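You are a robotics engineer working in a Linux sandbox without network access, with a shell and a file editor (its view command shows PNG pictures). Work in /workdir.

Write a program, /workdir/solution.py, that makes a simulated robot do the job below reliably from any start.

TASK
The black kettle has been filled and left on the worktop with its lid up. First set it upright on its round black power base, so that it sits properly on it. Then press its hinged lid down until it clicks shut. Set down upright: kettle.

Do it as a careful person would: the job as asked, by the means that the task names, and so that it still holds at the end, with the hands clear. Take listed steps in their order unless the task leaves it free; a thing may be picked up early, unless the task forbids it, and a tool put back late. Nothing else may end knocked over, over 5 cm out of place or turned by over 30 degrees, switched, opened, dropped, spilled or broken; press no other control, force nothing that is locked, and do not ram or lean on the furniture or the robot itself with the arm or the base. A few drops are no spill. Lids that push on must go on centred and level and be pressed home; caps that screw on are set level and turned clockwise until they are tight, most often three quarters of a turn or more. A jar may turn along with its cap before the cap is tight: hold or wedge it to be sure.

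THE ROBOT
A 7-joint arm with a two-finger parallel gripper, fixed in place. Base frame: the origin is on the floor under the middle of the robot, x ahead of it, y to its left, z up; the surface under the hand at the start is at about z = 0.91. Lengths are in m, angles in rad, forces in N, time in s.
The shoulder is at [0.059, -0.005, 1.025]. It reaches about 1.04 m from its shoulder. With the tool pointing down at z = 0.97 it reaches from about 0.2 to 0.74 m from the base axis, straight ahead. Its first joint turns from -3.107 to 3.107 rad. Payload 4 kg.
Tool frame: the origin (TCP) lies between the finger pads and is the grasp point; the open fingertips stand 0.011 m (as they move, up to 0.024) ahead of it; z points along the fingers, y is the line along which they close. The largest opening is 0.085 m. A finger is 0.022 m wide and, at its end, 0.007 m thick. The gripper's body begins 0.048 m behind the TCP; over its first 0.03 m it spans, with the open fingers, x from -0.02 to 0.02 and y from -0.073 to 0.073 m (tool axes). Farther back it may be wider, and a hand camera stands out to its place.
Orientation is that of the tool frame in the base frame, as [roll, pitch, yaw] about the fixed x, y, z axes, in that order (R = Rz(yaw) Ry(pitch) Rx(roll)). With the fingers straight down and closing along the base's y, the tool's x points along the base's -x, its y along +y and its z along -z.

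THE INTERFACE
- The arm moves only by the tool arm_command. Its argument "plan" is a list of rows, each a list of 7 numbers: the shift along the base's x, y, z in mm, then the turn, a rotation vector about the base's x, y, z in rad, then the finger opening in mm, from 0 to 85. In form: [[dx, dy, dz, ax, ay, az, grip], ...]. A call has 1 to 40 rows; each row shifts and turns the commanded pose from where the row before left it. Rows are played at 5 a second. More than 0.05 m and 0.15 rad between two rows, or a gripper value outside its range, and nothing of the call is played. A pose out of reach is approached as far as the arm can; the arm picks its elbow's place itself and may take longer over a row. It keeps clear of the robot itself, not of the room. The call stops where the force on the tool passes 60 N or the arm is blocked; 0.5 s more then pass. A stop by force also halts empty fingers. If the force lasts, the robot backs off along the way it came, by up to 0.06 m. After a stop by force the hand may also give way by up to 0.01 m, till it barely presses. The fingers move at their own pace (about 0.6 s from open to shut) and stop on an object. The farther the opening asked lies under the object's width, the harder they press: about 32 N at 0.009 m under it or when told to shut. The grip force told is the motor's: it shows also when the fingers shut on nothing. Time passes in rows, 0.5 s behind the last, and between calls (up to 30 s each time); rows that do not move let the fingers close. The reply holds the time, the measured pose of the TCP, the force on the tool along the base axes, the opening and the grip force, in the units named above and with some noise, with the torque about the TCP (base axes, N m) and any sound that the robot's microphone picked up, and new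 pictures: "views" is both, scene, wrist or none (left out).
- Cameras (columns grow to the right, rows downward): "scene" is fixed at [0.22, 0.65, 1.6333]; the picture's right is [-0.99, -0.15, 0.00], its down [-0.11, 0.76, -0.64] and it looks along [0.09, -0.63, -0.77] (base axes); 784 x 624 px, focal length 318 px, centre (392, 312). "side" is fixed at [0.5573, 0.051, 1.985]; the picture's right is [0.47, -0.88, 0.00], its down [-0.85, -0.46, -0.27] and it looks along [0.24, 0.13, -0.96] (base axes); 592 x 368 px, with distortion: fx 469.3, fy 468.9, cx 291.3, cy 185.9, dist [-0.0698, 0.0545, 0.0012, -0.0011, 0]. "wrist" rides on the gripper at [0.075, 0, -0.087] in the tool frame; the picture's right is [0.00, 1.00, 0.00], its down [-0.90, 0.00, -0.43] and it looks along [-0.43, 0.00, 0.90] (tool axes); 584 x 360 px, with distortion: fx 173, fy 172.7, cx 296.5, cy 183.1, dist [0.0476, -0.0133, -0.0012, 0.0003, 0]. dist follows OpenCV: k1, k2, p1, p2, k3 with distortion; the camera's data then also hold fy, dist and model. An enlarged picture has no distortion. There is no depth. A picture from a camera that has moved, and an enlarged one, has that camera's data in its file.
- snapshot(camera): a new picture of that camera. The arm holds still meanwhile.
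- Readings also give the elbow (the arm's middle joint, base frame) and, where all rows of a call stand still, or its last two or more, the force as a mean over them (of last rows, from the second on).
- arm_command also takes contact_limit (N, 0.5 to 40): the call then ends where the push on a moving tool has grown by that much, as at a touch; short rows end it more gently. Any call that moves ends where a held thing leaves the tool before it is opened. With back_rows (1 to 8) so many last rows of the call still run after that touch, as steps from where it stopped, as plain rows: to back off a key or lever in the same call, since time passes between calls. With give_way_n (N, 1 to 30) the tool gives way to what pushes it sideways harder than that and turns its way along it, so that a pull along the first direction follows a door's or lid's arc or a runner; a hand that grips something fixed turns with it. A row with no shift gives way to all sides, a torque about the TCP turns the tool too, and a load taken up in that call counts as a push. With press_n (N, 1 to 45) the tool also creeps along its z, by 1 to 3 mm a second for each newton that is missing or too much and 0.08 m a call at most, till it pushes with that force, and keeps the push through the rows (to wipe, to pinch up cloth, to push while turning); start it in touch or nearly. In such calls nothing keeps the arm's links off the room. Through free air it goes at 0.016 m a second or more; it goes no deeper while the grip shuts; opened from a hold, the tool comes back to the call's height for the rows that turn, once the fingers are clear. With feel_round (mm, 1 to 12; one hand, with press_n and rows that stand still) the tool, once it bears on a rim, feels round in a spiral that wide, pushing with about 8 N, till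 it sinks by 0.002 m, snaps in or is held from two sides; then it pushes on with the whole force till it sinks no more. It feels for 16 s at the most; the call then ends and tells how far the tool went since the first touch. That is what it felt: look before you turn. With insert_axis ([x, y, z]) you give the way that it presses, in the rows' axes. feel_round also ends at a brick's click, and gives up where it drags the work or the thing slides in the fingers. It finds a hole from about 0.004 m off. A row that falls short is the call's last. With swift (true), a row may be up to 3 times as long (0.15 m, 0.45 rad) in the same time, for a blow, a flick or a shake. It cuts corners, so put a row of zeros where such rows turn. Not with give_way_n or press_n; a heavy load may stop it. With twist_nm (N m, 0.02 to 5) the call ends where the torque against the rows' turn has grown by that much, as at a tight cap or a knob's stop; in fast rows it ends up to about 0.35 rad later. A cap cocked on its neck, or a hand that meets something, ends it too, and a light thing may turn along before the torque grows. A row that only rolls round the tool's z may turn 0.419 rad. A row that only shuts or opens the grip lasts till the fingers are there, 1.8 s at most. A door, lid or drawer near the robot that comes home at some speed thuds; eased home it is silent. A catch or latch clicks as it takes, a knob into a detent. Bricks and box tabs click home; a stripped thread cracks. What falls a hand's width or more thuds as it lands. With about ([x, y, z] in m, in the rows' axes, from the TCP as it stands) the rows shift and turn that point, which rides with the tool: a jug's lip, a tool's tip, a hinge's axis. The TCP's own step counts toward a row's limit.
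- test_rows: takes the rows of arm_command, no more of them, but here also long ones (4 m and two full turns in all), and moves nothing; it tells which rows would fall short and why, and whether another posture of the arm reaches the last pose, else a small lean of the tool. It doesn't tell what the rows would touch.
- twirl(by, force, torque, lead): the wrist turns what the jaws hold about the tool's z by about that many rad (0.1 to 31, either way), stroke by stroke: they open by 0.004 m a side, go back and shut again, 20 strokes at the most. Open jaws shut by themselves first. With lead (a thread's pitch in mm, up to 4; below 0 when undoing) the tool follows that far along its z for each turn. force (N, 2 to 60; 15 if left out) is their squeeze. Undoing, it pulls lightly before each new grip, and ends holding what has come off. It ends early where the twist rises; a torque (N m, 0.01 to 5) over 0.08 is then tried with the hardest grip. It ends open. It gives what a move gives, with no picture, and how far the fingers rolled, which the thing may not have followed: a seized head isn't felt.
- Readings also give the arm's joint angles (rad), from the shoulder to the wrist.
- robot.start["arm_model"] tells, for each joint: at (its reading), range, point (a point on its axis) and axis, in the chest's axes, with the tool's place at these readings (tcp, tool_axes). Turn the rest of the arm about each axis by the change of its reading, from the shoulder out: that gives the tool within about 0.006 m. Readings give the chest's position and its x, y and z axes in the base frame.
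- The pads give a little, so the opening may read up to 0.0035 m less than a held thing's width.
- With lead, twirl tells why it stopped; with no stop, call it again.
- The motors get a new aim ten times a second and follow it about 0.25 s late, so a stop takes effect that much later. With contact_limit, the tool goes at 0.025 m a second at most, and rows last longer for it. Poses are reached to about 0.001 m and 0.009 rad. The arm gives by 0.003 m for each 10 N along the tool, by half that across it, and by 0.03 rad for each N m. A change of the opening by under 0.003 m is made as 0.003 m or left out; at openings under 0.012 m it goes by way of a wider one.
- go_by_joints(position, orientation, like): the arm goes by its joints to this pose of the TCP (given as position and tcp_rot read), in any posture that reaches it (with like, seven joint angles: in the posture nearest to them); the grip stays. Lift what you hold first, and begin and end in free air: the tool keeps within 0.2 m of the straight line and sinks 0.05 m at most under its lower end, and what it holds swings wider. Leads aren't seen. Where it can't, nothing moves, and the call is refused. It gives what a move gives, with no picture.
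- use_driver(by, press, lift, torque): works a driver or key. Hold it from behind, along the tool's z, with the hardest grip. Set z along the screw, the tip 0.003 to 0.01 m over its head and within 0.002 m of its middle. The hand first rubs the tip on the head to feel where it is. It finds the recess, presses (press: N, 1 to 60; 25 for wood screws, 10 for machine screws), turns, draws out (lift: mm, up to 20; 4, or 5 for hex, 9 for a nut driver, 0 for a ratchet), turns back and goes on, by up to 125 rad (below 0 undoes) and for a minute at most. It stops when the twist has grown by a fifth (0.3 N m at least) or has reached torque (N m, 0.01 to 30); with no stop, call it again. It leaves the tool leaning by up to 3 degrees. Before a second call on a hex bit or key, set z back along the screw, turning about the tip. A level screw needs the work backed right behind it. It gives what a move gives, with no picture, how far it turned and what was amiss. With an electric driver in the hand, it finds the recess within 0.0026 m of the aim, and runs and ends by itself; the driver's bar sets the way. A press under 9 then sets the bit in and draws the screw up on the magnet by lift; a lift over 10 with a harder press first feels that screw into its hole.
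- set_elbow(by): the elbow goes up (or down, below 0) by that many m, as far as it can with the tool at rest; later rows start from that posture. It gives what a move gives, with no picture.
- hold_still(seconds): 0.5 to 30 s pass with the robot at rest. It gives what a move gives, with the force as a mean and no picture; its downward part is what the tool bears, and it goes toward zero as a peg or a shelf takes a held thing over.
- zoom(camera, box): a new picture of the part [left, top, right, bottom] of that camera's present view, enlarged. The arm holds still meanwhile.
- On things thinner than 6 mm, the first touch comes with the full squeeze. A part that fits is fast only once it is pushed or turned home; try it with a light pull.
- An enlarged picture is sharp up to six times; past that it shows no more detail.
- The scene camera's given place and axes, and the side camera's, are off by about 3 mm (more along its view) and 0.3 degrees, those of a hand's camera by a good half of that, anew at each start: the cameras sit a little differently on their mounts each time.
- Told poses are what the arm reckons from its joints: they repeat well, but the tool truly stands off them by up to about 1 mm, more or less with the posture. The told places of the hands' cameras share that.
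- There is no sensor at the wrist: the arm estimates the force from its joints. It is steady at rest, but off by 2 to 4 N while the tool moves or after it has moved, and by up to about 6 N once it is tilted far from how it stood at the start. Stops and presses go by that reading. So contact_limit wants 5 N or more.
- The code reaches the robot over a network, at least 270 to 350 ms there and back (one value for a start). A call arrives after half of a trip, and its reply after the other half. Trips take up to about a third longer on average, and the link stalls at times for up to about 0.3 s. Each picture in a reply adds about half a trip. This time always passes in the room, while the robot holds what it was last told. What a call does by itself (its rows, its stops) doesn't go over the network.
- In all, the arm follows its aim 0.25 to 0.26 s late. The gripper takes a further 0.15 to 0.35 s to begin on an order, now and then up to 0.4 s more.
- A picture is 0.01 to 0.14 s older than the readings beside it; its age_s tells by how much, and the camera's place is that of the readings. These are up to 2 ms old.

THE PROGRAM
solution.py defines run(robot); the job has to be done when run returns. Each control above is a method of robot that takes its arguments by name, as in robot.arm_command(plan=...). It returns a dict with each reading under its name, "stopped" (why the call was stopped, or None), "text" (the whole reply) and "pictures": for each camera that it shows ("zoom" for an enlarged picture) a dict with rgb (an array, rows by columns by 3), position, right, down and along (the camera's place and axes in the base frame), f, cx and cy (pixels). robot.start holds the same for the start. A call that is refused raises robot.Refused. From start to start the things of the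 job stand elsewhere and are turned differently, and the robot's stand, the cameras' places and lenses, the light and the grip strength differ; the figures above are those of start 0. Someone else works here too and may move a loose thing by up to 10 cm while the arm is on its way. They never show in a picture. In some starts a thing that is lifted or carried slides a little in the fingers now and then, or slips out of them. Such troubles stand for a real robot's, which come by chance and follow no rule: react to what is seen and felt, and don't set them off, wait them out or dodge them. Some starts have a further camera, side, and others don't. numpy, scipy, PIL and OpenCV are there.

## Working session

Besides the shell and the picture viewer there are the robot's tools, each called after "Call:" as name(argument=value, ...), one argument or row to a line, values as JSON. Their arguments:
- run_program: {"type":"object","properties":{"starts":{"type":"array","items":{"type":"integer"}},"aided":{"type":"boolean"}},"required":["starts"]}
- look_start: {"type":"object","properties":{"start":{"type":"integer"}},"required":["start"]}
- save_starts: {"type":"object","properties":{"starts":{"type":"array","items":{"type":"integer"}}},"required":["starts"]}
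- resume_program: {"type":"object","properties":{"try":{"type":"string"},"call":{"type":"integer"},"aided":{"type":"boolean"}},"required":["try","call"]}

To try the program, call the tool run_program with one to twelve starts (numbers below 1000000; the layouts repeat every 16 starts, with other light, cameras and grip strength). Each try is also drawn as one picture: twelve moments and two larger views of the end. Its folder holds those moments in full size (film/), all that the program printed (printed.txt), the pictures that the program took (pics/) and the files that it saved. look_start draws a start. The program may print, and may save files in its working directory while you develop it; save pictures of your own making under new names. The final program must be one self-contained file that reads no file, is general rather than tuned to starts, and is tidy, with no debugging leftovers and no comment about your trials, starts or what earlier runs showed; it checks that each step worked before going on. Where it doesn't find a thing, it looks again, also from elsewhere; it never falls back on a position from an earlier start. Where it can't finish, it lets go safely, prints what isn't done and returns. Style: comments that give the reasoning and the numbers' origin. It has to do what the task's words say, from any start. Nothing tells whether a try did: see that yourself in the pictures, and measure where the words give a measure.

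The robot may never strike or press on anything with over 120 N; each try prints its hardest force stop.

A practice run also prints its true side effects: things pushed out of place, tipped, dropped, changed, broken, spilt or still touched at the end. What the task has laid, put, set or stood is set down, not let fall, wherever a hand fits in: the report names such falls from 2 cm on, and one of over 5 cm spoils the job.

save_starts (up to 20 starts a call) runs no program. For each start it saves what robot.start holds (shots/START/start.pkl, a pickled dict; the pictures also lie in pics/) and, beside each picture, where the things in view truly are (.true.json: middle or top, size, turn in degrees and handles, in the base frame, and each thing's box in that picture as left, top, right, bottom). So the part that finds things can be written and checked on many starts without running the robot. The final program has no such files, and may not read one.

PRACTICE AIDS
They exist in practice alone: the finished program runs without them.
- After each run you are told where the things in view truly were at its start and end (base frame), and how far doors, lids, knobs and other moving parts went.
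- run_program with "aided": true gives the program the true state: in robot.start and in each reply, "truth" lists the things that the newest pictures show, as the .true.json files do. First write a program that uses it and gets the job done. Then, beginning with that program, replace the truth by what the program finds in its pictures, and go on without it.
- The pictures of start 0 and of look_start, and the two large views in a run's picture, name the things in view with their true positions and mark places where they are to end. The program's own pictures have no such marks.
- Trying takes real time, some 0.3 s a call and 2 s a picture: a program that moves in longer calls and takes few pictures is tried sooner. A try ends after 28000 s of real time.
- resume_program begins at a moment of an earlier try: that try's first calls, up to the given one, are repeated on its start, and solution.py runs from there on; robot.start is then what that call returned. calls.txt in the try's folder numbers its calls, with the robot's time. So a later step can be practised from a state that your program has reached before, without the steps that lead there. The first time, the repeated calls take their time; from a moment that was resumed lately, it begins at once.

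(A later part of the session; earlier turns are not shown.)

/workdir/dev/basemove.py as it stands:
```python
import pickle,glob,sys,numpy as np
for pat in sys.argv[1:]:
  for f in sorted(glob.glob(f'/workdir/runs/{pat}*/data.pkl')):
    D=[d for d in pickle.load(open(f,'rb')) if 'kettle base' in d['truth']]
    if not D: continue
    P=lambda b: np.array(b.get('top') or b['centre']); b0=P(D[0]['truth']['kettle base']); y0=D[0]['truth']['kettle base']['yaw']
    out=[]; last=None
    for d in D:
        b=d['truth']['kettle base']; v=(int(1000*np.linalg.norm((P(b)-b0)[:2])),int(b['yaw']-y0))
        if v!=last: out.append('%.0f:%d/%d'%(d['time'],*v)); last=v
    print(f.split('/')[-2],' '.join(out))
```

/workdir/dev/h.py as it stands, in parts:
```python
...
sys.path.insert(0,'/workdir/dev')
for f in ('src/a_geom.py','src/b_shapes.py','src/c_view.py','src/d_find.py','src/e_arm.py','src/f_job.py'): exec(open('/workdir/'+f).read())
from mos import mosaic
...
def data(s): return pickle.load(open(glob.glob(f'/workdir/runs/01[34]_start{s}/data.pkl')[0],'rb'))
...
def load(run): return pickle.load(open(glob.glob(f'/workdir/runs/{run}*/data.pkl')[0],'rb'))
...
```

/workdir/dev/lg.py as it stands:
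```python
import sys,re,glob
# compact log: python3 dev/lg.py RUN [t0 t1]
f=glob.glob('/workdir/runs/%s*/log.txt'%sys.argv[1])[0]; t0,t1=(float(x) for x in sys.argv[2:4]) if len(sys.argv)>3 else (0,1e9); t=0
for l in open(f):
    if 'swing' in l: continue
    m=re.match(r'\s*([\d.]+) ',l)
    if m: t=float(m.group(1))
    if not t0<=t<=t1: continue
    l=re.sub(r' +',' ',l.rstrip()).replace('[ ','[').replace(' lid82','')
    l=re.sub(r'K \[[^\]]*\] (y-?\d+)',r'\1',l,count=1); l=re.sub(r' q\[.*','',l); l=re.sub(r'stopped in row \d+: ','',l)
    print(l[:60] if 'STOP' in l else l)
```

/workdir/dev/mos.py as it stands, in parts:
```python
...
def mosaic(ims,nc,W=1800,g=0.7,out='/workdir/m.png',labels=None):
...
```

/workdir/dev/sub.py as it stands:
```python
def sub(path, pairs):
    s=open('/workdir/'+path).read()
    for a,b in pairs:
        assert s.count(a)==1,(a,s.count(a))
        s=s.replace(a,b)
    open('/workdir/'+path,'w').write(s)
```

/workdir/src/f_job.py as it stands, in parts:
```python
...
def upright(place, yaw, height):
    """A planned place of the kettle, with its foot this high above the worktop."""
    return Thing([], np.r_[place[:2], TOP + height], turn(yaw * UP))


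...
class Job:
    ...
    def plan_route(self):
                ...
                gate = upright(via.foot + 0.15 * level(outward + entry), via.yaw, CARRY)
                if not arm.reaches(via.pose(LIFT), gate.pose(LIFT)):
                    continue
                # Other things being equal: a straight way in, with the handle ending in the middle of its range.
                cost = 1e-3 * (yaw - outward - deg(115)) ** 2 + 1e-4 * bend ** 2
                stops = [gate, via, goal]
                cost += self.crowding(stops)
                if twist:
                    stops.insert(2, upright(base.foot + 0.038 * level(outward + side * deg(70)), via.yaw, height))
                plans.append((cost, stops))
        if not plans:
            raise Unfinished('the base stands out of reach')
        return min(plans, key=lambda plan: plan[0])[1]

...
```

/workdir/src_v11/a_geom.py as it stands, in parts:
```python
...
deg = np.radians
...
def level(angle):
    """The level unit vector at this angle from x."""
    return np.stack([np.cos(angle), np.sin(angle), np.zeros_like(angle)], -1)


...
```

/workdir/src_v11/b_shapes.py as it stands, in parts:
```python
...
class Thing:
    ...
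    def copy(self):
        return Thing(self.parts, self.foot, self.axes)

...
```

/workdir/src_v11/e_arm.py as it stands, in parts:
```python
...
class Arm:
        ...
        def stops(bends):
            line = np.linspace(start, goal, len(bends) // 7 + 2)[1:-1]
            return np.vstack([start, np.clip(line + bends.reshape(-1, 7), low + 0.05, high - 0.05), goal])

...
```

View /workdir/m.png

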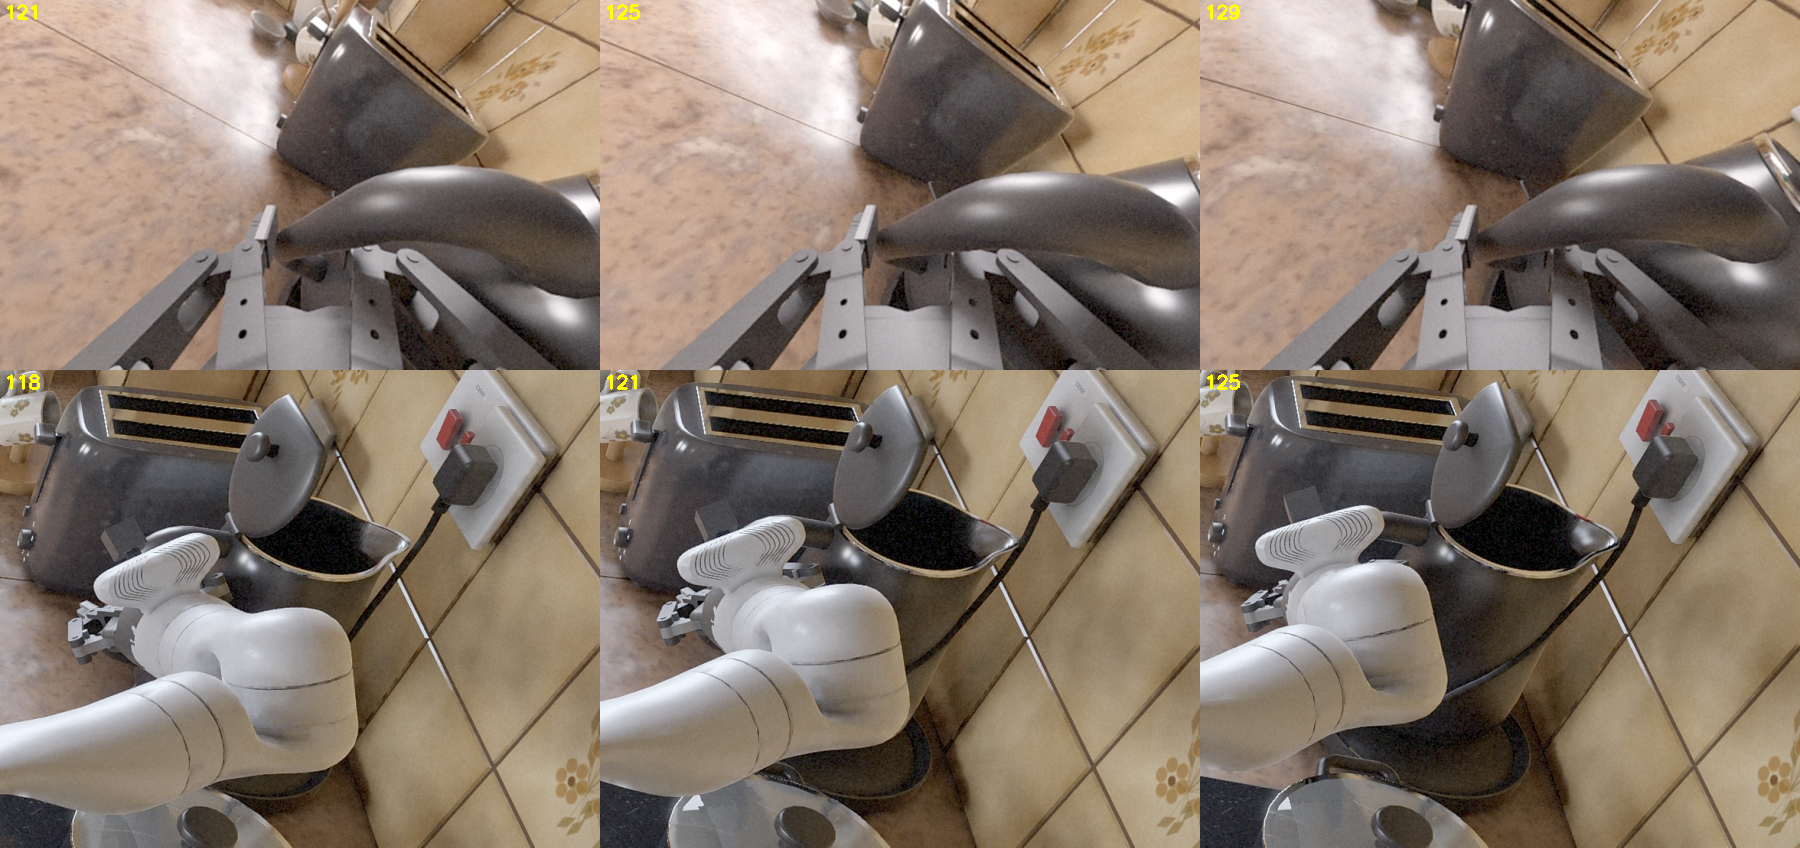

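```bash
cd /workdir; cat dev/build.sh dev/final.sh; python3 - <<'E'
exec(open('dev/sub.py').read())
sub('src/f_job.py',[("""                    stops.insert(2, upright(base.foot + 0.038 * level(outward + side * deg(70)), via.yaw, height))
""","""                    hook = base.foot + 0.036 * level(outward + side * deg(70))
                    stops.insert(2, upright(hook, yaw + side * twist / 2, height))
""")])
E
sh dev/build.sh; cd dev; python3 replan.py 073_start333 073_start317 073_start318 2>&1 | tail
```

```text
cd /workdir; cat src/[a-f]_*.py dev/hook.py $1 > solution.py; python3 -c "import solution"
cd /workdir; cat src/[a-f]_*.py | grep -v '^ *self\.log(' > solution.py; python3 -c "import solution"; awk 'length>120{print "long: "FNR}' solution.py; python3 -m pyflakes solution.py 2>&1 | head; wc -l solution.py
073_start333 [[-100, 190, 140], [-13, 68, 140], [20, 29, 123], [0, 0, 105]] out -14
  liftable [65, 70, 75, 80, 85, 90, 95, 100, 105, 110, 115, 120, 125, 130, 135, 140, 145, 150, 155, 160]
  lid ok [65, 70, 75, 80, 85, 90, 95, 100, 105, 110, 115, 120, 125]
073_start317 [[-101, 190, 136], [-13, 68, 136], [20, 29, 118], [0, 0, 101]] out -14
  liftable [65, 70, 75, 80, 85, 90, 95, 100, 105, 110, 115, 120, 125, 130, 135, 140, 145, 150, 155, 160]
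  lid ok [65, 70, 75, 80, 85, 90, 95, 100, 105, 110, 115, 120, 125]
073_start318 [[-113, 183, 154], [-17, 67, 154], [18, 31, 137], [0, 0, 119]] out -10
  liftable [60, 65, 70, 75, 80, 85, 90, 95, 100, 105, 110, 115, 120, 125, 130, 135, 140, 145, 150, 155, 160, 165, 170]
  lid ok [60, 65, 70, 75, 80, 85, 90, 95, 100, 105, 110, 115, 120, 125, 130, 135, 140]
```

Call:
run_program(
  starts=[333,317,221,125],
  aided=true,
)

```text
start 333: the program ran to its end; ended at 1016 s after 512 calls; force stops 0; side effects: none; picture: runs/074_start333/film.png
truly, at the start (base frame, m): kettle middle [0.68, 0.1, 1.008], turned 157.0 degrees; kettle base top [0.887, -0.221, 0.927], turned 52.0 degrees; kettle lid middle [0.659, 0.108, 1.166], turned to 81.9 degrees (shut 0.0, open 82.0); hob power key middle [0.367, -0.063, 0.916], slid to -0.0 (shut 0.0, open 0.002); hob minus key middle [0.339, -0.091, 0.916], slid to -0.0 (shut 0.0, open 0.002); hob plus key middle [0.31, -0.12, 0.916], slid to -0.0 (shut 0.0, open 0.002); hob one zone key middle [0.268, -0.162, 0.916], slid to -0.0 (shut 0.0, open 0.002); pan lid middle [0.438, -0.269, 1.021], turned -135.0 degrees; hob two zone key middle [0.24, -0.19, 0.916], slid to -0.0 (shut 0.0, open 0.002); hob three zone key middle [0.211, -0.218, 0.916], slid to -0.0 (shut 0.0, open 0.002); saucepan middle [0.422, -0.322, 0.967], turned -107.0 degrees; hob four zone key middle [0.183, -0.247, 0.916], slid to -0.0 (shut 0.0, open 0.002); kettle switch middle [0.695, 0.198, 0.932], turned to -0.0 degrees (shut 0.0, open 14.0); pan lid middle [0.643, -0.325, 1.031], turned -135.0 degrees
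truly, at the end (base frame, m): kettle middle [0.894, -0.209, 1.024], turned 111.0 degrees; kettle lid middle [0.903, -0.235, 1.125], turned to -0.0 degrees (shut 0.0, open 82.0); pan lid middle [0.643, -0.325, 1.031], turned -135.0 degrees; pan lid middle [0.438, -0.269, 1.021], turned -135.0 degrees
truly, parts that move: kettle lid turns from 0 (shut) to 82 (open) degrees: 81.9 at the start, -0 to 82 on the way, -0 at the end; hob power key slides from 0 (shut) to 2 (open) mm: -0 at the start, -0 to -0 on the way, -0 at the end; hob minus key slides from 0 (shut) to 2 (open) mm: -0 at the start, -0 to -0 on the way, -0 at the end; hob plus key slides from 0 (shut) to 2 (open) mm: -0 at the start, -0 to -0 on the way, -0 at the end; hob one zone key slides from 0 (shut) to 2 (open) mm: -0 at the start, -0 to -0 on the way, -0 at the end; hob two zone key slides from 0 (shut) to 2 (open) mm: -0 at the start, -0 to -0 on the way, -0 at the end; hob three zone key slides from 0 (shut) to 2 (open) mm: -0 at the start, -0 to -0 on the way, -0 at the end; hob four zone key slides from 0 (shut) to 2 (open) mm: -0 at the start, -0 to -0 on the way, -0 at the end
Done: the kettle sits on its base, and its lid has clicked shut.

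start 317: the program ran to its end; ended at 539 s after 255 calls; force stops 0; side effects: kettle base was pushed out of place; kettle base cord was pushed out of place; picture: runs/074_start317/film.png
truly, at the start (base frame, m): kettle middle [0.68, 0.1, 1.008], turned 157.0 degrees; kettle base top [0.887, -0.221, 0.927], turned 52.0 degrees; kettle lid middle [0.659, 0.108, 1.166], turned to 81.9 degrees (shut 0.0, open 82.0); hob power key middle [0.367, -0.063, 0.916], slid to -0.0 (shut 0.0, open 0.002); hob minus key middle [0.339, -0.091, 0.916], slid to -0.0 (shut 0.0, open 0.002); hob plus key middle [0.31, -0.12, 0.916], slid to -0.0 (shut 0.0, open 0.002); hob one zone key middle [0.268, -0.162, 0.916], slid to -0.0 (shut 0.0, open 0.002); pan lid middle [0.438, -0.269, 1.021], turned -135.0 degrees; hob two zone key middle [0.24, -0.19, 0.916], slid to -0.0 (shut 0.0, open 0.002); hob three zone key middle [0.211, -0.218, 0.916], slid to -0.0 (shut 0.0, open 0.002); saucepan middle [0.422, -0.322, 0.967], turned -107.0 degrees; hob four zone key middle [0.183, -0.247, 0.916], slid to -0.0 (shut 0.0, open 0.002); kettle switch middle [0.695, 0.198, 0.932], turned to -0.0 degrees (shut 0.0, open 14.0); pan lid middle [0.643, -0.325, 1.031], turned -135.0 degrees
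truly, at the end (base frame, m): kettle middle [0.873, -0.222, 1.024], turned 135.0 degrees; kettle lid middle [0.857, -0.208, 1.182], turned to 81.9 degrees (shut 0.0, open 82.0); pan lid middle [0.643, -0.325, 1.031], turned -135.0 degrees; pan lid middle [0.438, -0.269, 1.021], turned -135.0 degrees
truly, parts that move: kettle lid turns from 0 (shut) to 82 (open) degrees: 81.9 at the start, 81.7 to 82 on the way, 81.9 at the end; hob power key slides from 0 (shut) to 2 (open) mm: -0 at the start, -0 to -0 on the way, -0 at the end; hob minus key slides from 0 (shut) to 2 (open) mm: -0 at the start, -0 to -0 on the way, -0 at the end; hob plus key slides from 0 (shut) to 2 (open) mm: -0 at the start, -0 to -0 on the way, -0 at the end; hob one zone key slides from 0 (shut) to 2 (open) mm: -0 at the start, -0 to -0 on the way, -0 at the end; hob two zone key slides from 0 (shut) to 2 (open) mm: -0 at the start, -0 to -0 on the way, -0 at the end; hob three zone key slides from 0 (shut) to 2 (open) mm: -0 at the start, -0 to -0 on the way, -0 at the end; hob four zone key slides from 0 (shut) to 2 (open) mm: -0 at the start, -0 to -0 on the way, -0 at the end
Not done: pressing the lid shut (the lid does not click shut).

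start 221: the program ran to its end; ended at 261 s after 131 calls; force stops 0; side effects: none; picture: runs/074_start221/film.png
truly, at the start (base frame, m): kettle middle [0.68, 0.1, 1.008], turned 157.0 degrees; kettle base top [0.887, -0.221, 0.927], turned 52.0 degrees; kettle lid middle [0.659, 0.108, 1.166], turned to 81.9 degrees (shut 0.0, open 82.0); hob power key middle [0.367, -0.063, 0.916], slid to -0.0 (shut 0.0, open 0.002); hob minus key middle [0.339, -0.091, 0.916], slid to -0.0 (shut 0.0, open 0.002); pan lid middle [0.438, -0.269, 1.021], turned -135.0 degrees; hob plus key middle [0.31, -0.12, 0.916], slid to -0.0 (shut 0.0, open 0.002); kettle switch middle [0.695, 0.198, 0.932], turned to -0.0 degrees (shut 0.0, open 14.0); saucepan middle [0.422, -0.322, 0.967], turned -107.0 degrees; pan lid middle [0.643, -0.325, 1.031], turned -135.0 degrees; stew pan middle [0.643, -0.325, 0.964], turned -135.0 degrees; kettle cord middle [0.868, -0.204, 1.018]
truly, at the end (base frame, m): kettle middle [0.881, -0.214, 1.024], turned 118.0 degrees; kettle base top [0.893, -0.247, 0.927], turned 74.0 degrees; kettle lid middle [0.893, -0.239, 1.125], turned to -0.0 degrees (shut 0.0, open 82.0); pan lid middle [0.643, -0.325, 1.031], turned -135.0 degrees; pan lid middle [0.438, -0.269, 1.021], turned -135.0 degrees
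truly, parts that move: kettle lid turns from 0 (shut) to 82 (open) degrees: 81.9 at the start, -0 to 81.9 on the way, -0 at the end; hob power key slides from 0 (shut) to 2 (open) mm: -0 at the start, -0 to -0 on the way, -0 at the end; hob minus key slides from 0 (shut) to 2 (open) mm: -0 at the start, -0 to -0 on the way, -0 at the end; hob plus key slides from 0 (shut) to 2 (open) mm: -0 at the start, -0 to -0 on the way, -0 at the end; kettle switch turns from 0 (shut) to 14 (open) degrees: -0 at the start, -0 to -0 on the way, 0 at the end; kettle socket switch turns from 0 (shut) to 16 (open) degrees: 16 at the start, 16 to 16 on the way, 16 at the end; toaster browning dial turns from 0 (shut) to 250 (open) degrees: 100 at the start, 100 to 100 on the way, 100 at the end; dryer water tank slides from 0 (shut) to 260 (open) mm: 0 at the start, 0 to 0 on the way, 0 at the end
Done: the kettle sits on its base, and its lid has clicked shut.

start 125: the program ran to its end; ended at 260 s after 133 calls; force stops 0; side effects: none; picture: runs/074_start125/film.png
truly, at the start (base frame, m): kettle middle [0.68, 0.1, 1.008], turned 157.0 degrees; kettle base top [0.887, -0.221, 0.927], turned 52.0 degrees; kettle lid middle [0.659, 0.108, 1.166], turned to 81.9 degrees (shut 0.0, open 82.0); hob power key middle [0.367, -0.063, 0.916], slid to -0.0 (shut 0.0, open 0.002); hob minus key middle [0.339, -0.091, 0.916], slid to -0.0 (shut 0.0, open 0.002); hob plus key middle [0.31, -0.12, 0.916], slid to -0.0 (shut 0.0, open 0.002); hob one zone key middle [0.268, -0.162, 0.916], slid to -0.0 (shut 0.0, open 0.002); pan lid middle [0.438, -0.269, 1.021], turned -135.0 degrees; hob two zone key middle [0.24, -0.19, 0.916], slid to -0.0 (shut 0.0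, open 0.002); hob three zone key middle [0.211, -0.218, 0.916], slid to -0.0 (shut 0.0, open 0.002); saucepan middle [0.422, -0.322, 0.967], turned -107.0 degrees; dryer dial middle [0.371, -0.043, 0.762], turned to 0.0 degrees (shut 0.0, open 300.0); hob four zone key middle [0.183, -0.247, 0.916], slid to -0.0 (shut 0.0, open 0.002); kettle switch middle [0.695, 0.198, 0.932], turned to -0.0 degrees (shut 0.0, open 14.0); pan lid middle [0.643, -0.325, 1.031], turned -135.0 degrees
truly, at the end (base frame, m): kettle middle [0.873, -0.202, 1.024], turned 120.0 degrees; kettle base top [0.89, -0.234, 0.927], turned 64.0 degrees; kettle lid middle [0.886, -0.226, 1.125], turned to -0.0 degrees (shut 0.0, open 82.0); pan lid middle [0.643, -0.325, 1.031], turned -135.0 degrees; pan lid middle [0.438, -0.269, 1.021], turned -135.0 degrees
truly, parts that move: kettle lid turns from 0 (shut) to 82 (open) degrees: 81.9 at the start, -0 to 81.9 on the way, -0 at the end; hob power key slides from 0 (shut) to 2 (open) mm: -0 at the start, -0 to -0 on the way, -0 at the end; hob minus key slides from 0 (shut) to 2 (open) mm: -0 at the start, -0 to -0 on the way, -0 at the end; hob plus key slides from 0 (shut) to 2 (open) mm: -0 at the start, -0 to -0 on the way, -0 at the end; hob one zone key slides from 0 (shut) to 2 (open) mm: -0 at the start, -0 to -0 on the way, -0 at the end; hob two zone key slides from 0 (shut) to 2 (open) mm: -0 at the start, -0 to -0 on the way, -0 at the end; hob three zone key slides from 0 (shut) to 2 (open) mm: -0 at the start, -0 to -0 on the way, -0 at the end; dryer dial turns from 0 (shut) to 300 (open) degrees: 0 at the start, 0 to 0 on the way, 0 at the end
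Done: the kettle sits on its base, and its lid has clicked shut.
```

```bash
cd /workdir; cp final_v4.py solution.py; python3 dev/basemove.py 074; python3 dev/lg.py 074_start317 95 560 | grep -v elbow | cut -c1-170 | awk 'NR<=16 || !/ hold /'
```

```text
074_start125 13:0/0 152:4/3 156:13/11 178:13/12
074_start221 13:0/0 137:4/3 145:17/13 153:26/20 176:26/22
074_start317 13:0/0 132:2/1 136:4/3 155:5/5 203:7/7 207:15/14 210:20/17 288:20/21 292:20/31
074_start333 12:0/0 135:1/1 139:4/3 161:5/4 216:9/8 220:9/11 296:9/16 321:9/17 378:9/18 378:21/18 515:21/19 519:21/20 522:24/21 622:24/22 761:24/25 761:20/25 913:21/25 917:22/25 942:23/26
 96.3 hold y137 ln[0.1 -0.2] s0.44 B s0.47 k-b[-46 115 28] | eK[0 2 0] ey0.4 eB[3 4] T k-b[-44 117 28] ln[0.9 -0.7] by52 n80 | F[0 2 -14] g44.5/20
 99.7 hold y137 ln[0.5 -0.7] s0.44 B s0.43 k-b[-35 100 27] | eK[2 0 0] ey1.0 eB[2 3] T k-b[-34 103 27] ln[0.1 0. ] by52 n75 | F[0 2 -13] g44.5/21
103.0 hold y136 ln[-0.2 -1.2] s0.50 B s0.46 k-b[-26 82 26] | eK[2 2 -2] ey1.7 eB[2 4] T k-b[-25 84 28] ln[0.1 -0.3] by52 n69 | F[1 4 -14] g44.5/20
107.3 hold y135 ln[-0.1 -0.2] s0.52 B s0.46 k-b[-15 68 27] | eK[2 1 -1] ey1.2 eB[2 4] T k-b[-14 70 28] ln[-0.1 0.9] by52 n59 | F[2 2 -13] g44.5/20
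111.0 hold y130 ln[0.3 0.5] s0.49 B s0.43 k-b[-2 55 28] | eK[1 2 -1] ey1.1 eB[2 4] T k-b[-1 57 29] ln[0.6 1.2] by52 n59 | F[1 1 -14] g44.5/20
114.7 hold y124 ln[-0.1 -0.1] s0.49 B s0.40 k-b[7 42 26] | eK[0 1 -1] ey0.3 eB[3 4] T k-b[9 45 27] ln[0.2 0.7] by52 n62 | F[-1 2 -13] g44.5/20
118.1 hold y116 ln[-0.1 0.6] s0.47 B s0.37 k-b[14 27 28] | eK[-1 -1 2] ey-1.0 eB[4 5] T k-b[19 32 27] ln[-0.4 0.5] by52 n63 | F[0 3 -13] g44.5/21
121.9 hold y110 ln[0.1 1. ] s0.47 B s0.39 k-b[11 15 29] | eK[-7 -3 4] ey-3.6 eB[4 5] T k-b[22 23 25] ln[0.1 1.2] by52 n65 | F[1 2 -13] g44.5/20
128.6 hold y109 ln[0.4 2.7] s0.50 B s0.40 k-b[21 7 25] | eK[-4 -1 0] ey-0.8 eB[4 4] T k-b[29 12 24] ln[0.5 3.4] by52 n66 | F[1 5 -11] g44.5/20
132.3 hold y113 ln[0.4 1.8] s0.48 B s0.47 k-b[12 6 27] | eK[-1 1 1] ey-0.7 eB[4 4] T k-b[17 9 26] ln[0.7 1.5] by53 n65 | F[4 4 -14] g44.5/20
135.6 hold y117 ln[-0.1 1.7] s0.48 B s0.45 k-b[10 8 26] | eK[0 1 0] ey-0.1 eB[3 4] T k-b[13 11 26] ln[-0.1 1.1] by55 n65 | F[2 4 -12] g44.5/20
 STOP the force on the tool changed by as much as was asked;
140.1 down y116 ln[1.5 2.5] s0.48 B s0.45 k-b[11 3 16] | eK[-7 3 -6] ey-2.1 eB[3 5] T k-b[21 5 23] ln[4.4 2.8] by56 | F[1 3 -6] g42.8/17
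154.8 find 0.33 0.26 0.33
154.8 kettle y117 ln[1.7 1.2] s0.33 B s0.45 k-b[11 4 21] | eK[-6 4 -1] ey-0.6 eB[3 5] T k-b[20 5 22] ln[3.7 2.7] by57 | F[2 1 -1] g48.8/0
164.5 base y117 ln[2.8 2.9] s0.45 B s0.44 k-b[15 6 20] | eK[-1 3 -3] ey-1.1 eB[4 2] T k-b[20 5 22] ln[3.7 2.7] by57 | F[0 1 2] g48.8/0
164.5 route [-101.0, 190.0, 130.0] [-13.0, 68.0, 130.0] [20.0, 29.0, 113.0] 1.0 0.0
191.2 ready y117 ln[3.3 2.8] s0.52 B s0.44 k-b[12 3 20] | eK[-3 1 -2] ey-1.4 eB[4 2] T k-b[20 5 22] ln[3.7 2.7] by57 | F[0 1 1] g48.8/0
 STOP the force on the tool changed by as much as was asked;
213.9 down y125 ln[0.5 1.9] s0.49 B s0.30 k-b[9 7 19] | eK[-7 -5 -3] ey-2.2 eB[-1 7] T k-b[15 19 22] ln[1.3 4.5] by69 | F[2 3 -8] g43.2/19
232.2 find 0.43 0.53 0.32
232.2 kettle y126 ln[-1.4 1.6] s0.43 B s0.30 k-b[13 11 18] | eK[-4 -2 -3] ey-2.5 eB[-1 7] T k-b[15 21 21] ln[-0.7 3.3] by69 | F[2 3 -1] g46.4/0
244.3 base y127 ln[-1.6 2.9] s0.47 B s0.42 k-b[10 19 18] | eK[-1 1 -3] ey-0.8 eB[3 2] T k-b[15 21 21] ln[-0.7 3.3] by69 | F[0 3 -1] g46.4/0
244.3 route [-98.0, 191.0, 130.0] [-12.0, 68.0, 130.0] [20.0, 29.0, 112.0] 1.0 0.0
270.7 ready y130 ln[-1. 3.2] s0.50 B s0.42 k-b[14 21 18] | eK[2 3 -3] ey1.6 eB[3 2] T k-b[15 21 21] ln[-0.7 3.3] by69 | F[2 0 0] g46.4/0
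 STOP the force on the tool changed by as much as was asked;
296.3 down y136 ln[1.6 -0. ] s0.54 B s0.31 k-b[6 4 19] | eK[-5 -3 -1] ey-1.1 eB[-1 -7] T k-b[9 0 20] ln[2.5 1.9] by83 | F[1 3 -8] g42.8/17
313.2 find 0.44 0.46 0.37
313.2 kettle y134 ln[-0.2 -0.5] s0.44 B s0.31 k-b[2 3 15] | eK[-1 -1 -1] ey-0.8 eB[-1 -7] T k-b[3 -3 16] ln[0.1 0.2] by83 | F[2 2 1] g46.0/0
322.3 base y134 ln[-0.4 -0.4] s0.50 B s0.41 k-b[-1 2 14] | eK[-1 -1 -2] ey-1.0 eB[3 -6] T k-b[3 -3 16] ln[0.1 0.2] by83 | F[0 2 0] g46.0/0
346.7 ready y137 ln[-0.4 -0.9] s0.49 B s0.41 k-b[-8 1 16] | eK[-8 -3 0] ey1.6 eB[3 -6] T k-b[3 -3 16] ln[0.1 0.2] by83 | F[-1 0 0] g0.0/31
351.5 pushed y137 ln[-0.4 -0.9] s0.49 B s0.41 k-b[-8 1 16] | eK[-8 -3 0] ey1.6 eB[3 -6] T k-b[3 -3 16] ln[0.1 0.2] by83 | F[0 2 -1] g0.0/30
359.6 press 10.0 -13.62 [-0.9, 1.6, 0.4] 0.0
362.4 press 15.0 -71.22 [0.5, 1.9, 1.6] 0.0
383.2 find 0.46 0.48 0.39
383.2 kettle y134 ln[-0.3 -0.4] s0.46 B s0.41 k-b[-3 1 15] | eK[-3 -2 -1] ey-1.0 eB[3 -6] T k-b[3 -3 16] ln[0.1 0.2] by83 | F[-1 1 1] g0.0/30
392.6 base y134 ln[-0.4 -0.4] s0.50 B s0.40 k-b[-1 2 13] | eK[-2 -1 -3] ey-1.1 eB[2 -6] T k-b[3 -3 16] ln[0.1 0.2] by83 | F[-1 2 0] g0.0/31
416.2 ready y137 ln[-0.2 -0.5] s0.52 B s0.40 k-b[-5 2 15] | eK[-5 -1 -1] ey1.8 eB[2 -6] T k-b[3 -3 16] ln[0.1 0.2] by83 | F[3 2 0] g0.0/31
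420.7 pushed y137 ln[-0.2 -0.5] s0.52 B s0.40 k-b[-5 2 15] | eK[-5 -1 -1] ey1.8 eB[2 -6] T k-b[3 -3 16] ln[0.1 0.2] by83 | F[1 0 -2] g0.0/30
428.8 press 10.0 -21.66 [1.0, 1.6, 2.4] 0.0
431.6 press 15.0 -70.96 [0.6, 1.5, -0.7] 0.0
452.7 find 0.46 0.49 0.39
452.7 kettle y135 ln[0. -0.6] s0.46 B s0.40 k-b[-3 1 16] | eK[-4 -2 0] ey-0.4 eB[2 -6] T k-b[3 -3 16] ln[0.1 0.2] by83 | F[0 2 0] g0.0/31
461.9 base y134 ln[-0.4 -0.5] s0.50 B s0.38 k-b[0 3 14] | eK[-3 -1 -2] ey-1.0 eB[0 -7] T k-b[3 -3 16] ln[0.1 0.2] by83 | F[2 2 2] g0.0/30
489.0 ready y137 ln[-0.1 -0.7] s0.49 B s0.38 k-b[-4 2 16] | eK[-7 -2 0] ey1.4 eB[0 -7] T k-b[3 -3 16] ln[0.1 0.2] by83 | F[1 0 0] g0.0/31
493.9 pushed y137 ln[-0.1 -0.7] s0.49 B s0.38 k-b[-4 2 16] | eK[-7 -2 0] ey1.4 eB[0 -7] T k-b[3 -3 16] ln[0.1 0.2] by83 | F[1 1 -1] g0.0/30
502.1 press 10.0 -29.37 [1.3, 2.0, -0.5] 0.0
504.9 press 15.0 -84.47 [0.2, 1.5, 0.2] 0.0
528.1 find 0.47 0.51 0.36
528.1 kettle y135 ln[-0.1 -0.3] s0.47 B s0.38 k-b[-1 2 15] | eK[-3 -2 -1] ey-0.3 eB[0 -7] T k-b[3 -3 16] ln[0.1 0.2] by83 | F[1 1 0] g0.0/30
537.0 base y134 ln[-0.4 -0.5] s0.50 B s0.39 k-b[-1 1 13] | eK[-2 -1 -3] ey-0.9 eB[2 -5] T k-b[3 -3 16] ln[0.1 0.2] by83 | F[0 3 2] g0.0/31
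```

```bash
cd /workdir; python3 dev/lg.py 074_start333 100 140 | cut -c1-170; echo; python3 dev/lg.py 074_start221 100 150 | cut -c1-170; echo;  python3 dev/lg.py 074_start125 105 160 | cut -c1-170
```

```text
100.9 hold y137 ln[0.1 -0.7] s0.51 B s0.49 k-b[-23 85 26] | eK[4 0 -4] ey1.7 eB[3 0] T k-b[-23 84 30] ln[-0.4 0. ] by52 n73 | F[0 -1 -8] g42.9/21
104.3 hold y135 ln[0.1 0.5] s0.53 B s0.47 k-b[-13 69 27] | eK[4 0 -4] ey1.0 eB[3 0] T k-b[-14 68 31] ln[-0.1 0.5] by52 n64 | F[0 0 -9] g42.9/22
107.8 hold y129 ln[-0.3 1.1] s0.51 B s0.46 k-b[-2 56 28] | eK[3 0 -2] ey-0.1 eB[3 0] T k-b[-2 56 30] ln[-0.5 -0.1] by52 n65 | F[-2 0 -10] g42.9/21
111.3 hold y124 ln[-0.1 -0.7] s0.50 B s0.44 k-b[7 43 29] | eK[-2 -2 0] ey-1.5 eB[3 0] T k-b[13 45 29] ln[0. -0.5] by52 n66 | F[0 0 -12] g42.9/21
115.7 hold y117 ln[0.4 0. ] s0.52 B s0.40 k-b[18 27 28] | eK[-2 -3 0] ey-1.7 eB[3 0] T k-b[23 29 28] ln[-0.1 -0. ] by52 n68 | F[0 2 -12] g42.9/21
119.1 hold y115 ln[0.2 0.8] s0.52 B s0.43 k-b[19 21 27] | eK[-4 -3 0] ey-1.9 eB[4 0] T k-b[26 24 27] ln[-0.2 1.6] by52 n69 | F[0 1 -9] g42.9/22
 elbow -0.028 [-0.7 0.9 -0.9 1.2 0. 0.4 1.3] [-0.7 0.9 -0.9 1.2 0. 0.4 1.3] dz 0.0 tcp [-0.4 0.8 -0.5] 122.5
125.1 hold y106 ln[-0.3 0.2] s0.37 B s0.39 k-b[4 8 26] | eK[-18 -7 -1] ey-6.8 eB[5 1] T k-b[27 16 27] ln[0. 2.7] by52 n69 | F[0 2 -10] g42.9/21
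 elbow -0.049 [-0.6 0.9 -0.7 1.2 -0. 0.3 1.2] [-0.8 1. -1.2 1.2 1.1 0.4 0.4] dz -0.06 tcp [0. -2.6 1.7] 129.6
131.8 hold y108 ln[0.4 2. ] s0.51 B s0.45 k-b[17 5 27] | eK[-6 -4 1] ey-2.0 eB[6 2] T k-b[29 11 26] ln[0.3 3.6] by52 n69 | F[0 3 -11] g42.9/21
135.4 hold y111 ln[0.4 1.8] s0.48 B s0.44 k-b[11 5 28] | eK[-4 -4 0] ey-1.6 eB[4 1] T k-b[20 10 28] ln[0. 2.7] by53 n69 | F[0 3 -11] g42.9/22
138.7 hold y114 ln[0.4 0.1] s0.50 B s0.38 k-b[5 5 27] | eK[-5 -3 0] ey-2.0 eB[5 1] T k-b[15 9 27] ln[0.3 1.3] by55 n70 | F[1 2 -11] g42.9/21
 STOP the force on the tool changed by as much as was asked;

104.5 hold y136 ln[0. -0.1] s0.65 B s0.49 k-b[-34 98 28] | eK[3 1 -1] ey0.4 eB[-1 0] T k-b[-38 96 29] ln[-0.1 -0.1] by52 n13 | F[1 -1 -12] g44.5/19
108.3 hold y136 ln[-0. -0.1] s0.65 B s0.37 k-b[-24 82 27] | eK[2 1 -1] ey0.3 eB[-1 0] T k-b[-26 80 28] ln[0.2 0.1] by52 n9 | F[0 -2 -14] g44.5/19
112.2 hold y136 ln[-0.2 0.3] s0.64 B s0.22 k-b[-11 69 26] | eK[3 1 0] ey0.5 eB[-1 0] T k-b[-15 67 27] ln[-0.4 0.3] by52 n5 | F[1 -2 -11] g44.5/19
116.2 hold y131 ln[-0. -0.1] s0.60 B s0.00 k-b[0 56 27] | eK[3 2 0] ey0.8 eB[-1 0] T k-b[-4 54 27] ln[-0.3 -0.1] by52 n2 | F[0 0 -13] g44.5/19
121.2 hold y125 ln[0. 0.2] s0.63 B s0.09 k-b[10 43 28] | eK[3 2 -1] ey0.6 eB[-1 0] T k-b[7 41 29] ln[0.2 0. ] by52 n3 | F[0 -1 -13] g44.5/18
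126.0 hold y116 ln[-1. -0.4] s0.60 B s0.58 k-b[13 30 24] | eK[-2 0 -3] ey-2.0 eB[1 -1] T k-b[16 28 27] ln[-0.1 0. ] by52 n29 | F[0 0 -14] g44.5/19
130.2 hold y112 ln[1.1 0.2] s0.49 B s0.65 k-b[13 15 29] | eK[-5 -3 -2] ey-2.7 eB[1 -1] T k-b[20 17 31] ln[1.2 1.7] by52 n39 | F[0 1 -12] g44.8/19
 elbow -0.03 [-0.7 0.9 -0.9 1.2 0. 0.3 1.4] [-0.7 0.9 -0.9 1.2 0. 0.3 1.4] dz 0.0 tcp [0. 0. 0.] 134.2
137.1 hold y111 ln[-2. 0.7] s0.57 B s0.68 k-b[21 15 18] | eK[-1 1 -5] ey-1.5 eB[1 -1] T k-b[23 13 23] ln[-0.9 1.2] by55 n39 | F[0 1 -13] g44.5/18
140.6 hold y110 ln[-2. -1.7] s0.59 B s0.67 k-b[13 17 23] | eK[1 1 -3] ey-0.7 eB[1 -2] T k-b[14 15 25] ln[-1.3 -1.7] by55 n39 | F[-1 0 -14] g45.1/21
144.7 hold y114 ln[0.2 0.3] s0.58 B s0.53 k-b[7 15 27] | eK[-1 1 -5] ey-1.5 eB[1 0] T k-b[10 14 32] ln[1.4 0.6] by65 n35 | F[1 1 -13] g45.1/22
 elbow -0.054 [-0.7 0.8 -0.7 1.4 0. 0.1 1.2] [-0.8 1. -1.2 1.4 1.4 0.3 0.1] dz -0.056 tcp [-1.6 1.2 0.3] 150.4

106.6 hold y135 ln[-0.1 -0.1] s0.63 B s0.00 k-b[-26 83 27] | eK[1 -2 -1] ey1.0 eB[-1 1] T k-b[-28 86 28] ln[-0.6 0.7] by52 n0 | F[0 1 -13] g44.0/22
110.1 hold y136 ln[0.1 -0.4] s0.62 B s0.08 k-b[-14 68 27] | eK[2 -2 -1] ey1.0 eB[-1 1] T k-b[-16 71 28] ln[-0.6 0.2] by52 n3 | F[-2 -1 -14] g44.0/23
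114.3 hold y131 ln[0.1 -0.3] s0.55 B s0.30 k-b[-2 57 22] | eK[0 -4 -1] ey0.1 eB[0 -1] T k-b[-3 59 23] ln[-0.4 0.5] by52 n14 | F[-2 2 -13] g43.5/16
118.8 hold y125 ln[-1.2 -0.3] s0.54 B s0.60 k-b[5 48 24] | eK[2 -2 0] ey0.7 eB[1 -1] T k-b[5 49 24] ln[-1.9 0. ] by52 n35 | F[-1 0 -13] g44.5/19
 elbow -0.02 [-0.8 1. -0.9 1.2 -0.1 0.6 1.6] [-0.8 1. -0.9 1.2 -0.1 0.6 1.6] dz 0.0 tcp [0. 0.1 0. ] 121.9
124.4 hold y117 ln[-0.7 -0.4] s0.54 B s0.67 k-b[14 32 24] | eK[2 -2 -1] ey0.6 eB[2 -1] T k-b[14 33 25] ln[-1.2 0.1] by52 n45 | F[-1 0 -13] g44.7/22
 elbow -0.029 [-0.7 0.9 -0.9 1.2 -0.1 0.4 1.6] [-0.7 0.9 -0.9 1.2 -0.1 0.4 1.6] dz 0.001 tcp [-0.3 0.5 -0.2] 127.8
130.0 hold y114 ln[0.5 1.3] s0.54 B s0.61 k-b[17 23 30] | eK[0 -2 -1] ey-0.1 eB[2 -1] T k-b[19 23 30] ln[0.2 1.6] by52 n48 | F[-1 2 -11] g44.5/22
 elbow -0.039 [-0.7 0.9 -0.8 1.2 -0.2 0.3 1.5] [-0.7 0.9 -0.8 1.2 -0.2 0.3 1.5] dz 0.0 tcp [-0.2 0.6 -0.7] 134.1
136.7 hold y110 ln[1.6 1.5] s0.50 B s0.60 k-b[16 12 30] | eK[-5 -5 1] ey-1.9 eB[2 -1] T k-b[23 16 29] ln[0.6 2.7] by52 n51 | F[-2 2 -12] g44.5/21
 elbow -0.056 [-0.6 0.8 -0.6 1.3 -0.2 0.2 1.3] [-0.8 1. -1.2 1.3 1.1 0.4 0.3] dz -0.065 tcp [0.2 -0.1 0.6] 142.9
146.0 hold y109 ln[0.5 1.9] s0.50 B s0.61 k-b[21 6 25] | eK[-5 -6 0] ey-1.6 eB[2 -1] T k-b[27 11 25] ln[-0.6 3.4] by52 n52 | F[2 2 -12] g44.0/18
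 elbow -0.024 [-0.7 0.9 -1. 1.3 1.2 0.3 0. ] [-0.7 1. -1.2 1.3 1.4 0.5 -0.1] dz -0.032 tcp [0.6 -0.4 1.2] 149.1
152.0 hold y116 ln[-1.5 -1.2] s0.57 B s0.62 k-b[11 10 20] | eK[-2 -3 -4] ey-1.3 eB[1 -1] T k-b[14 12 24] ln[-1.3 -0.5] by55 n51 | F[-1 3 -12] g44.0/18
156.0 hold y116 ln[0.8 0.3] s0.30 B s0.62 k-b[1 -2 30] | eK[6 -6 5] ey-6.0 eB[-1 8] T k-b[-6 12 25] ln[-1.9 -6.8] by63 n51 | F[-2 0 -9] g42.8/17
 STOP the force on the tool changed by as much as was asked;
159.6 down y116 ln[2.6 0.9] s0.30 B s0.62 k-b[2 -5 29] | eK[4 -5 5] ey-6.0 eB[-1 8] T k-b[-3 8 24] ln[0.6 -6.2] by63 | F[0 -2 -8] g42.5/16
```

```bash
cd /workdir; cat dev/mos.py; python3 - <<'E'
import pickle,glob,sys,numpy as np
sys.path.insert(0,'dev')
from mos import *
ims=[];lab=[]
for r,ts in (('073_start317',(23,172)),('074_start221',(25,185)),('074_start317',(164,322))):
    D=pickle.load(open(f'runs/{r}/data.pkl','rb'))
    for t in ts:
        for cam in ('wrist',):
            c=[d for d in D if d['cam']==cam and d['time']<=t+0.5]
            d=c[-1]; ims.append(d['pic']['rgb'][...,::-1].copy()); lab.append('%s %.0f'%(r[:3]+r[9:],d['time']))
mosaic(ims,3,W=1800,g=0.5,labels=lab)
E
```

```text
import sys,cv2,numpy as np
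def mosaic(ims,nc,W=1800,g=0.7,out='/workdir/m.png',labels=None):
    w=W//nc; L=[]
    for i,im in enumerate(ims):
        im=(255*(im/255.)**g).astype(np.uint8); sc=w/im.shape[1]
        if im.shape[0]*sc>w: sc=w/im.shape[0]
        im=cv2.resize(im,None,fx=sc,fy=sc,interpolation=cv2.INTER_AREA if sc<1 else cv2.INTER_CUBIC)
        if labels: cv2.putText(im,str(labels[i]),(4,18),0,0.6,(0,255,255),2)
        L.append(im)
    while len(L)%nc: L.append(L[0][:1]*0)
    rows=[]
    for i in range(0,len(L),nc):
        H=max(x.shape[0] for x in L[i:i+nc]); rows.append(np.hstack([np.pad(x[:,:w],((0,H-x.shape[0]),(0,max(0,w-x.shape[1])),(0,0))) for x in L[i:i+nc]]))
    cv2.imwrite(out,np.vstack(rows))
if __name__=='__main__':
    nc=int(sys.argv[1]); fs=sys.argv[2:]
    mosaic([cv2.imread(f) for f in fs],nc,labels=[f.split('/')[-3][4:]+' '+f.split('/')[-1][:-4] if f.count('/')>1 else f for f in fs])
```

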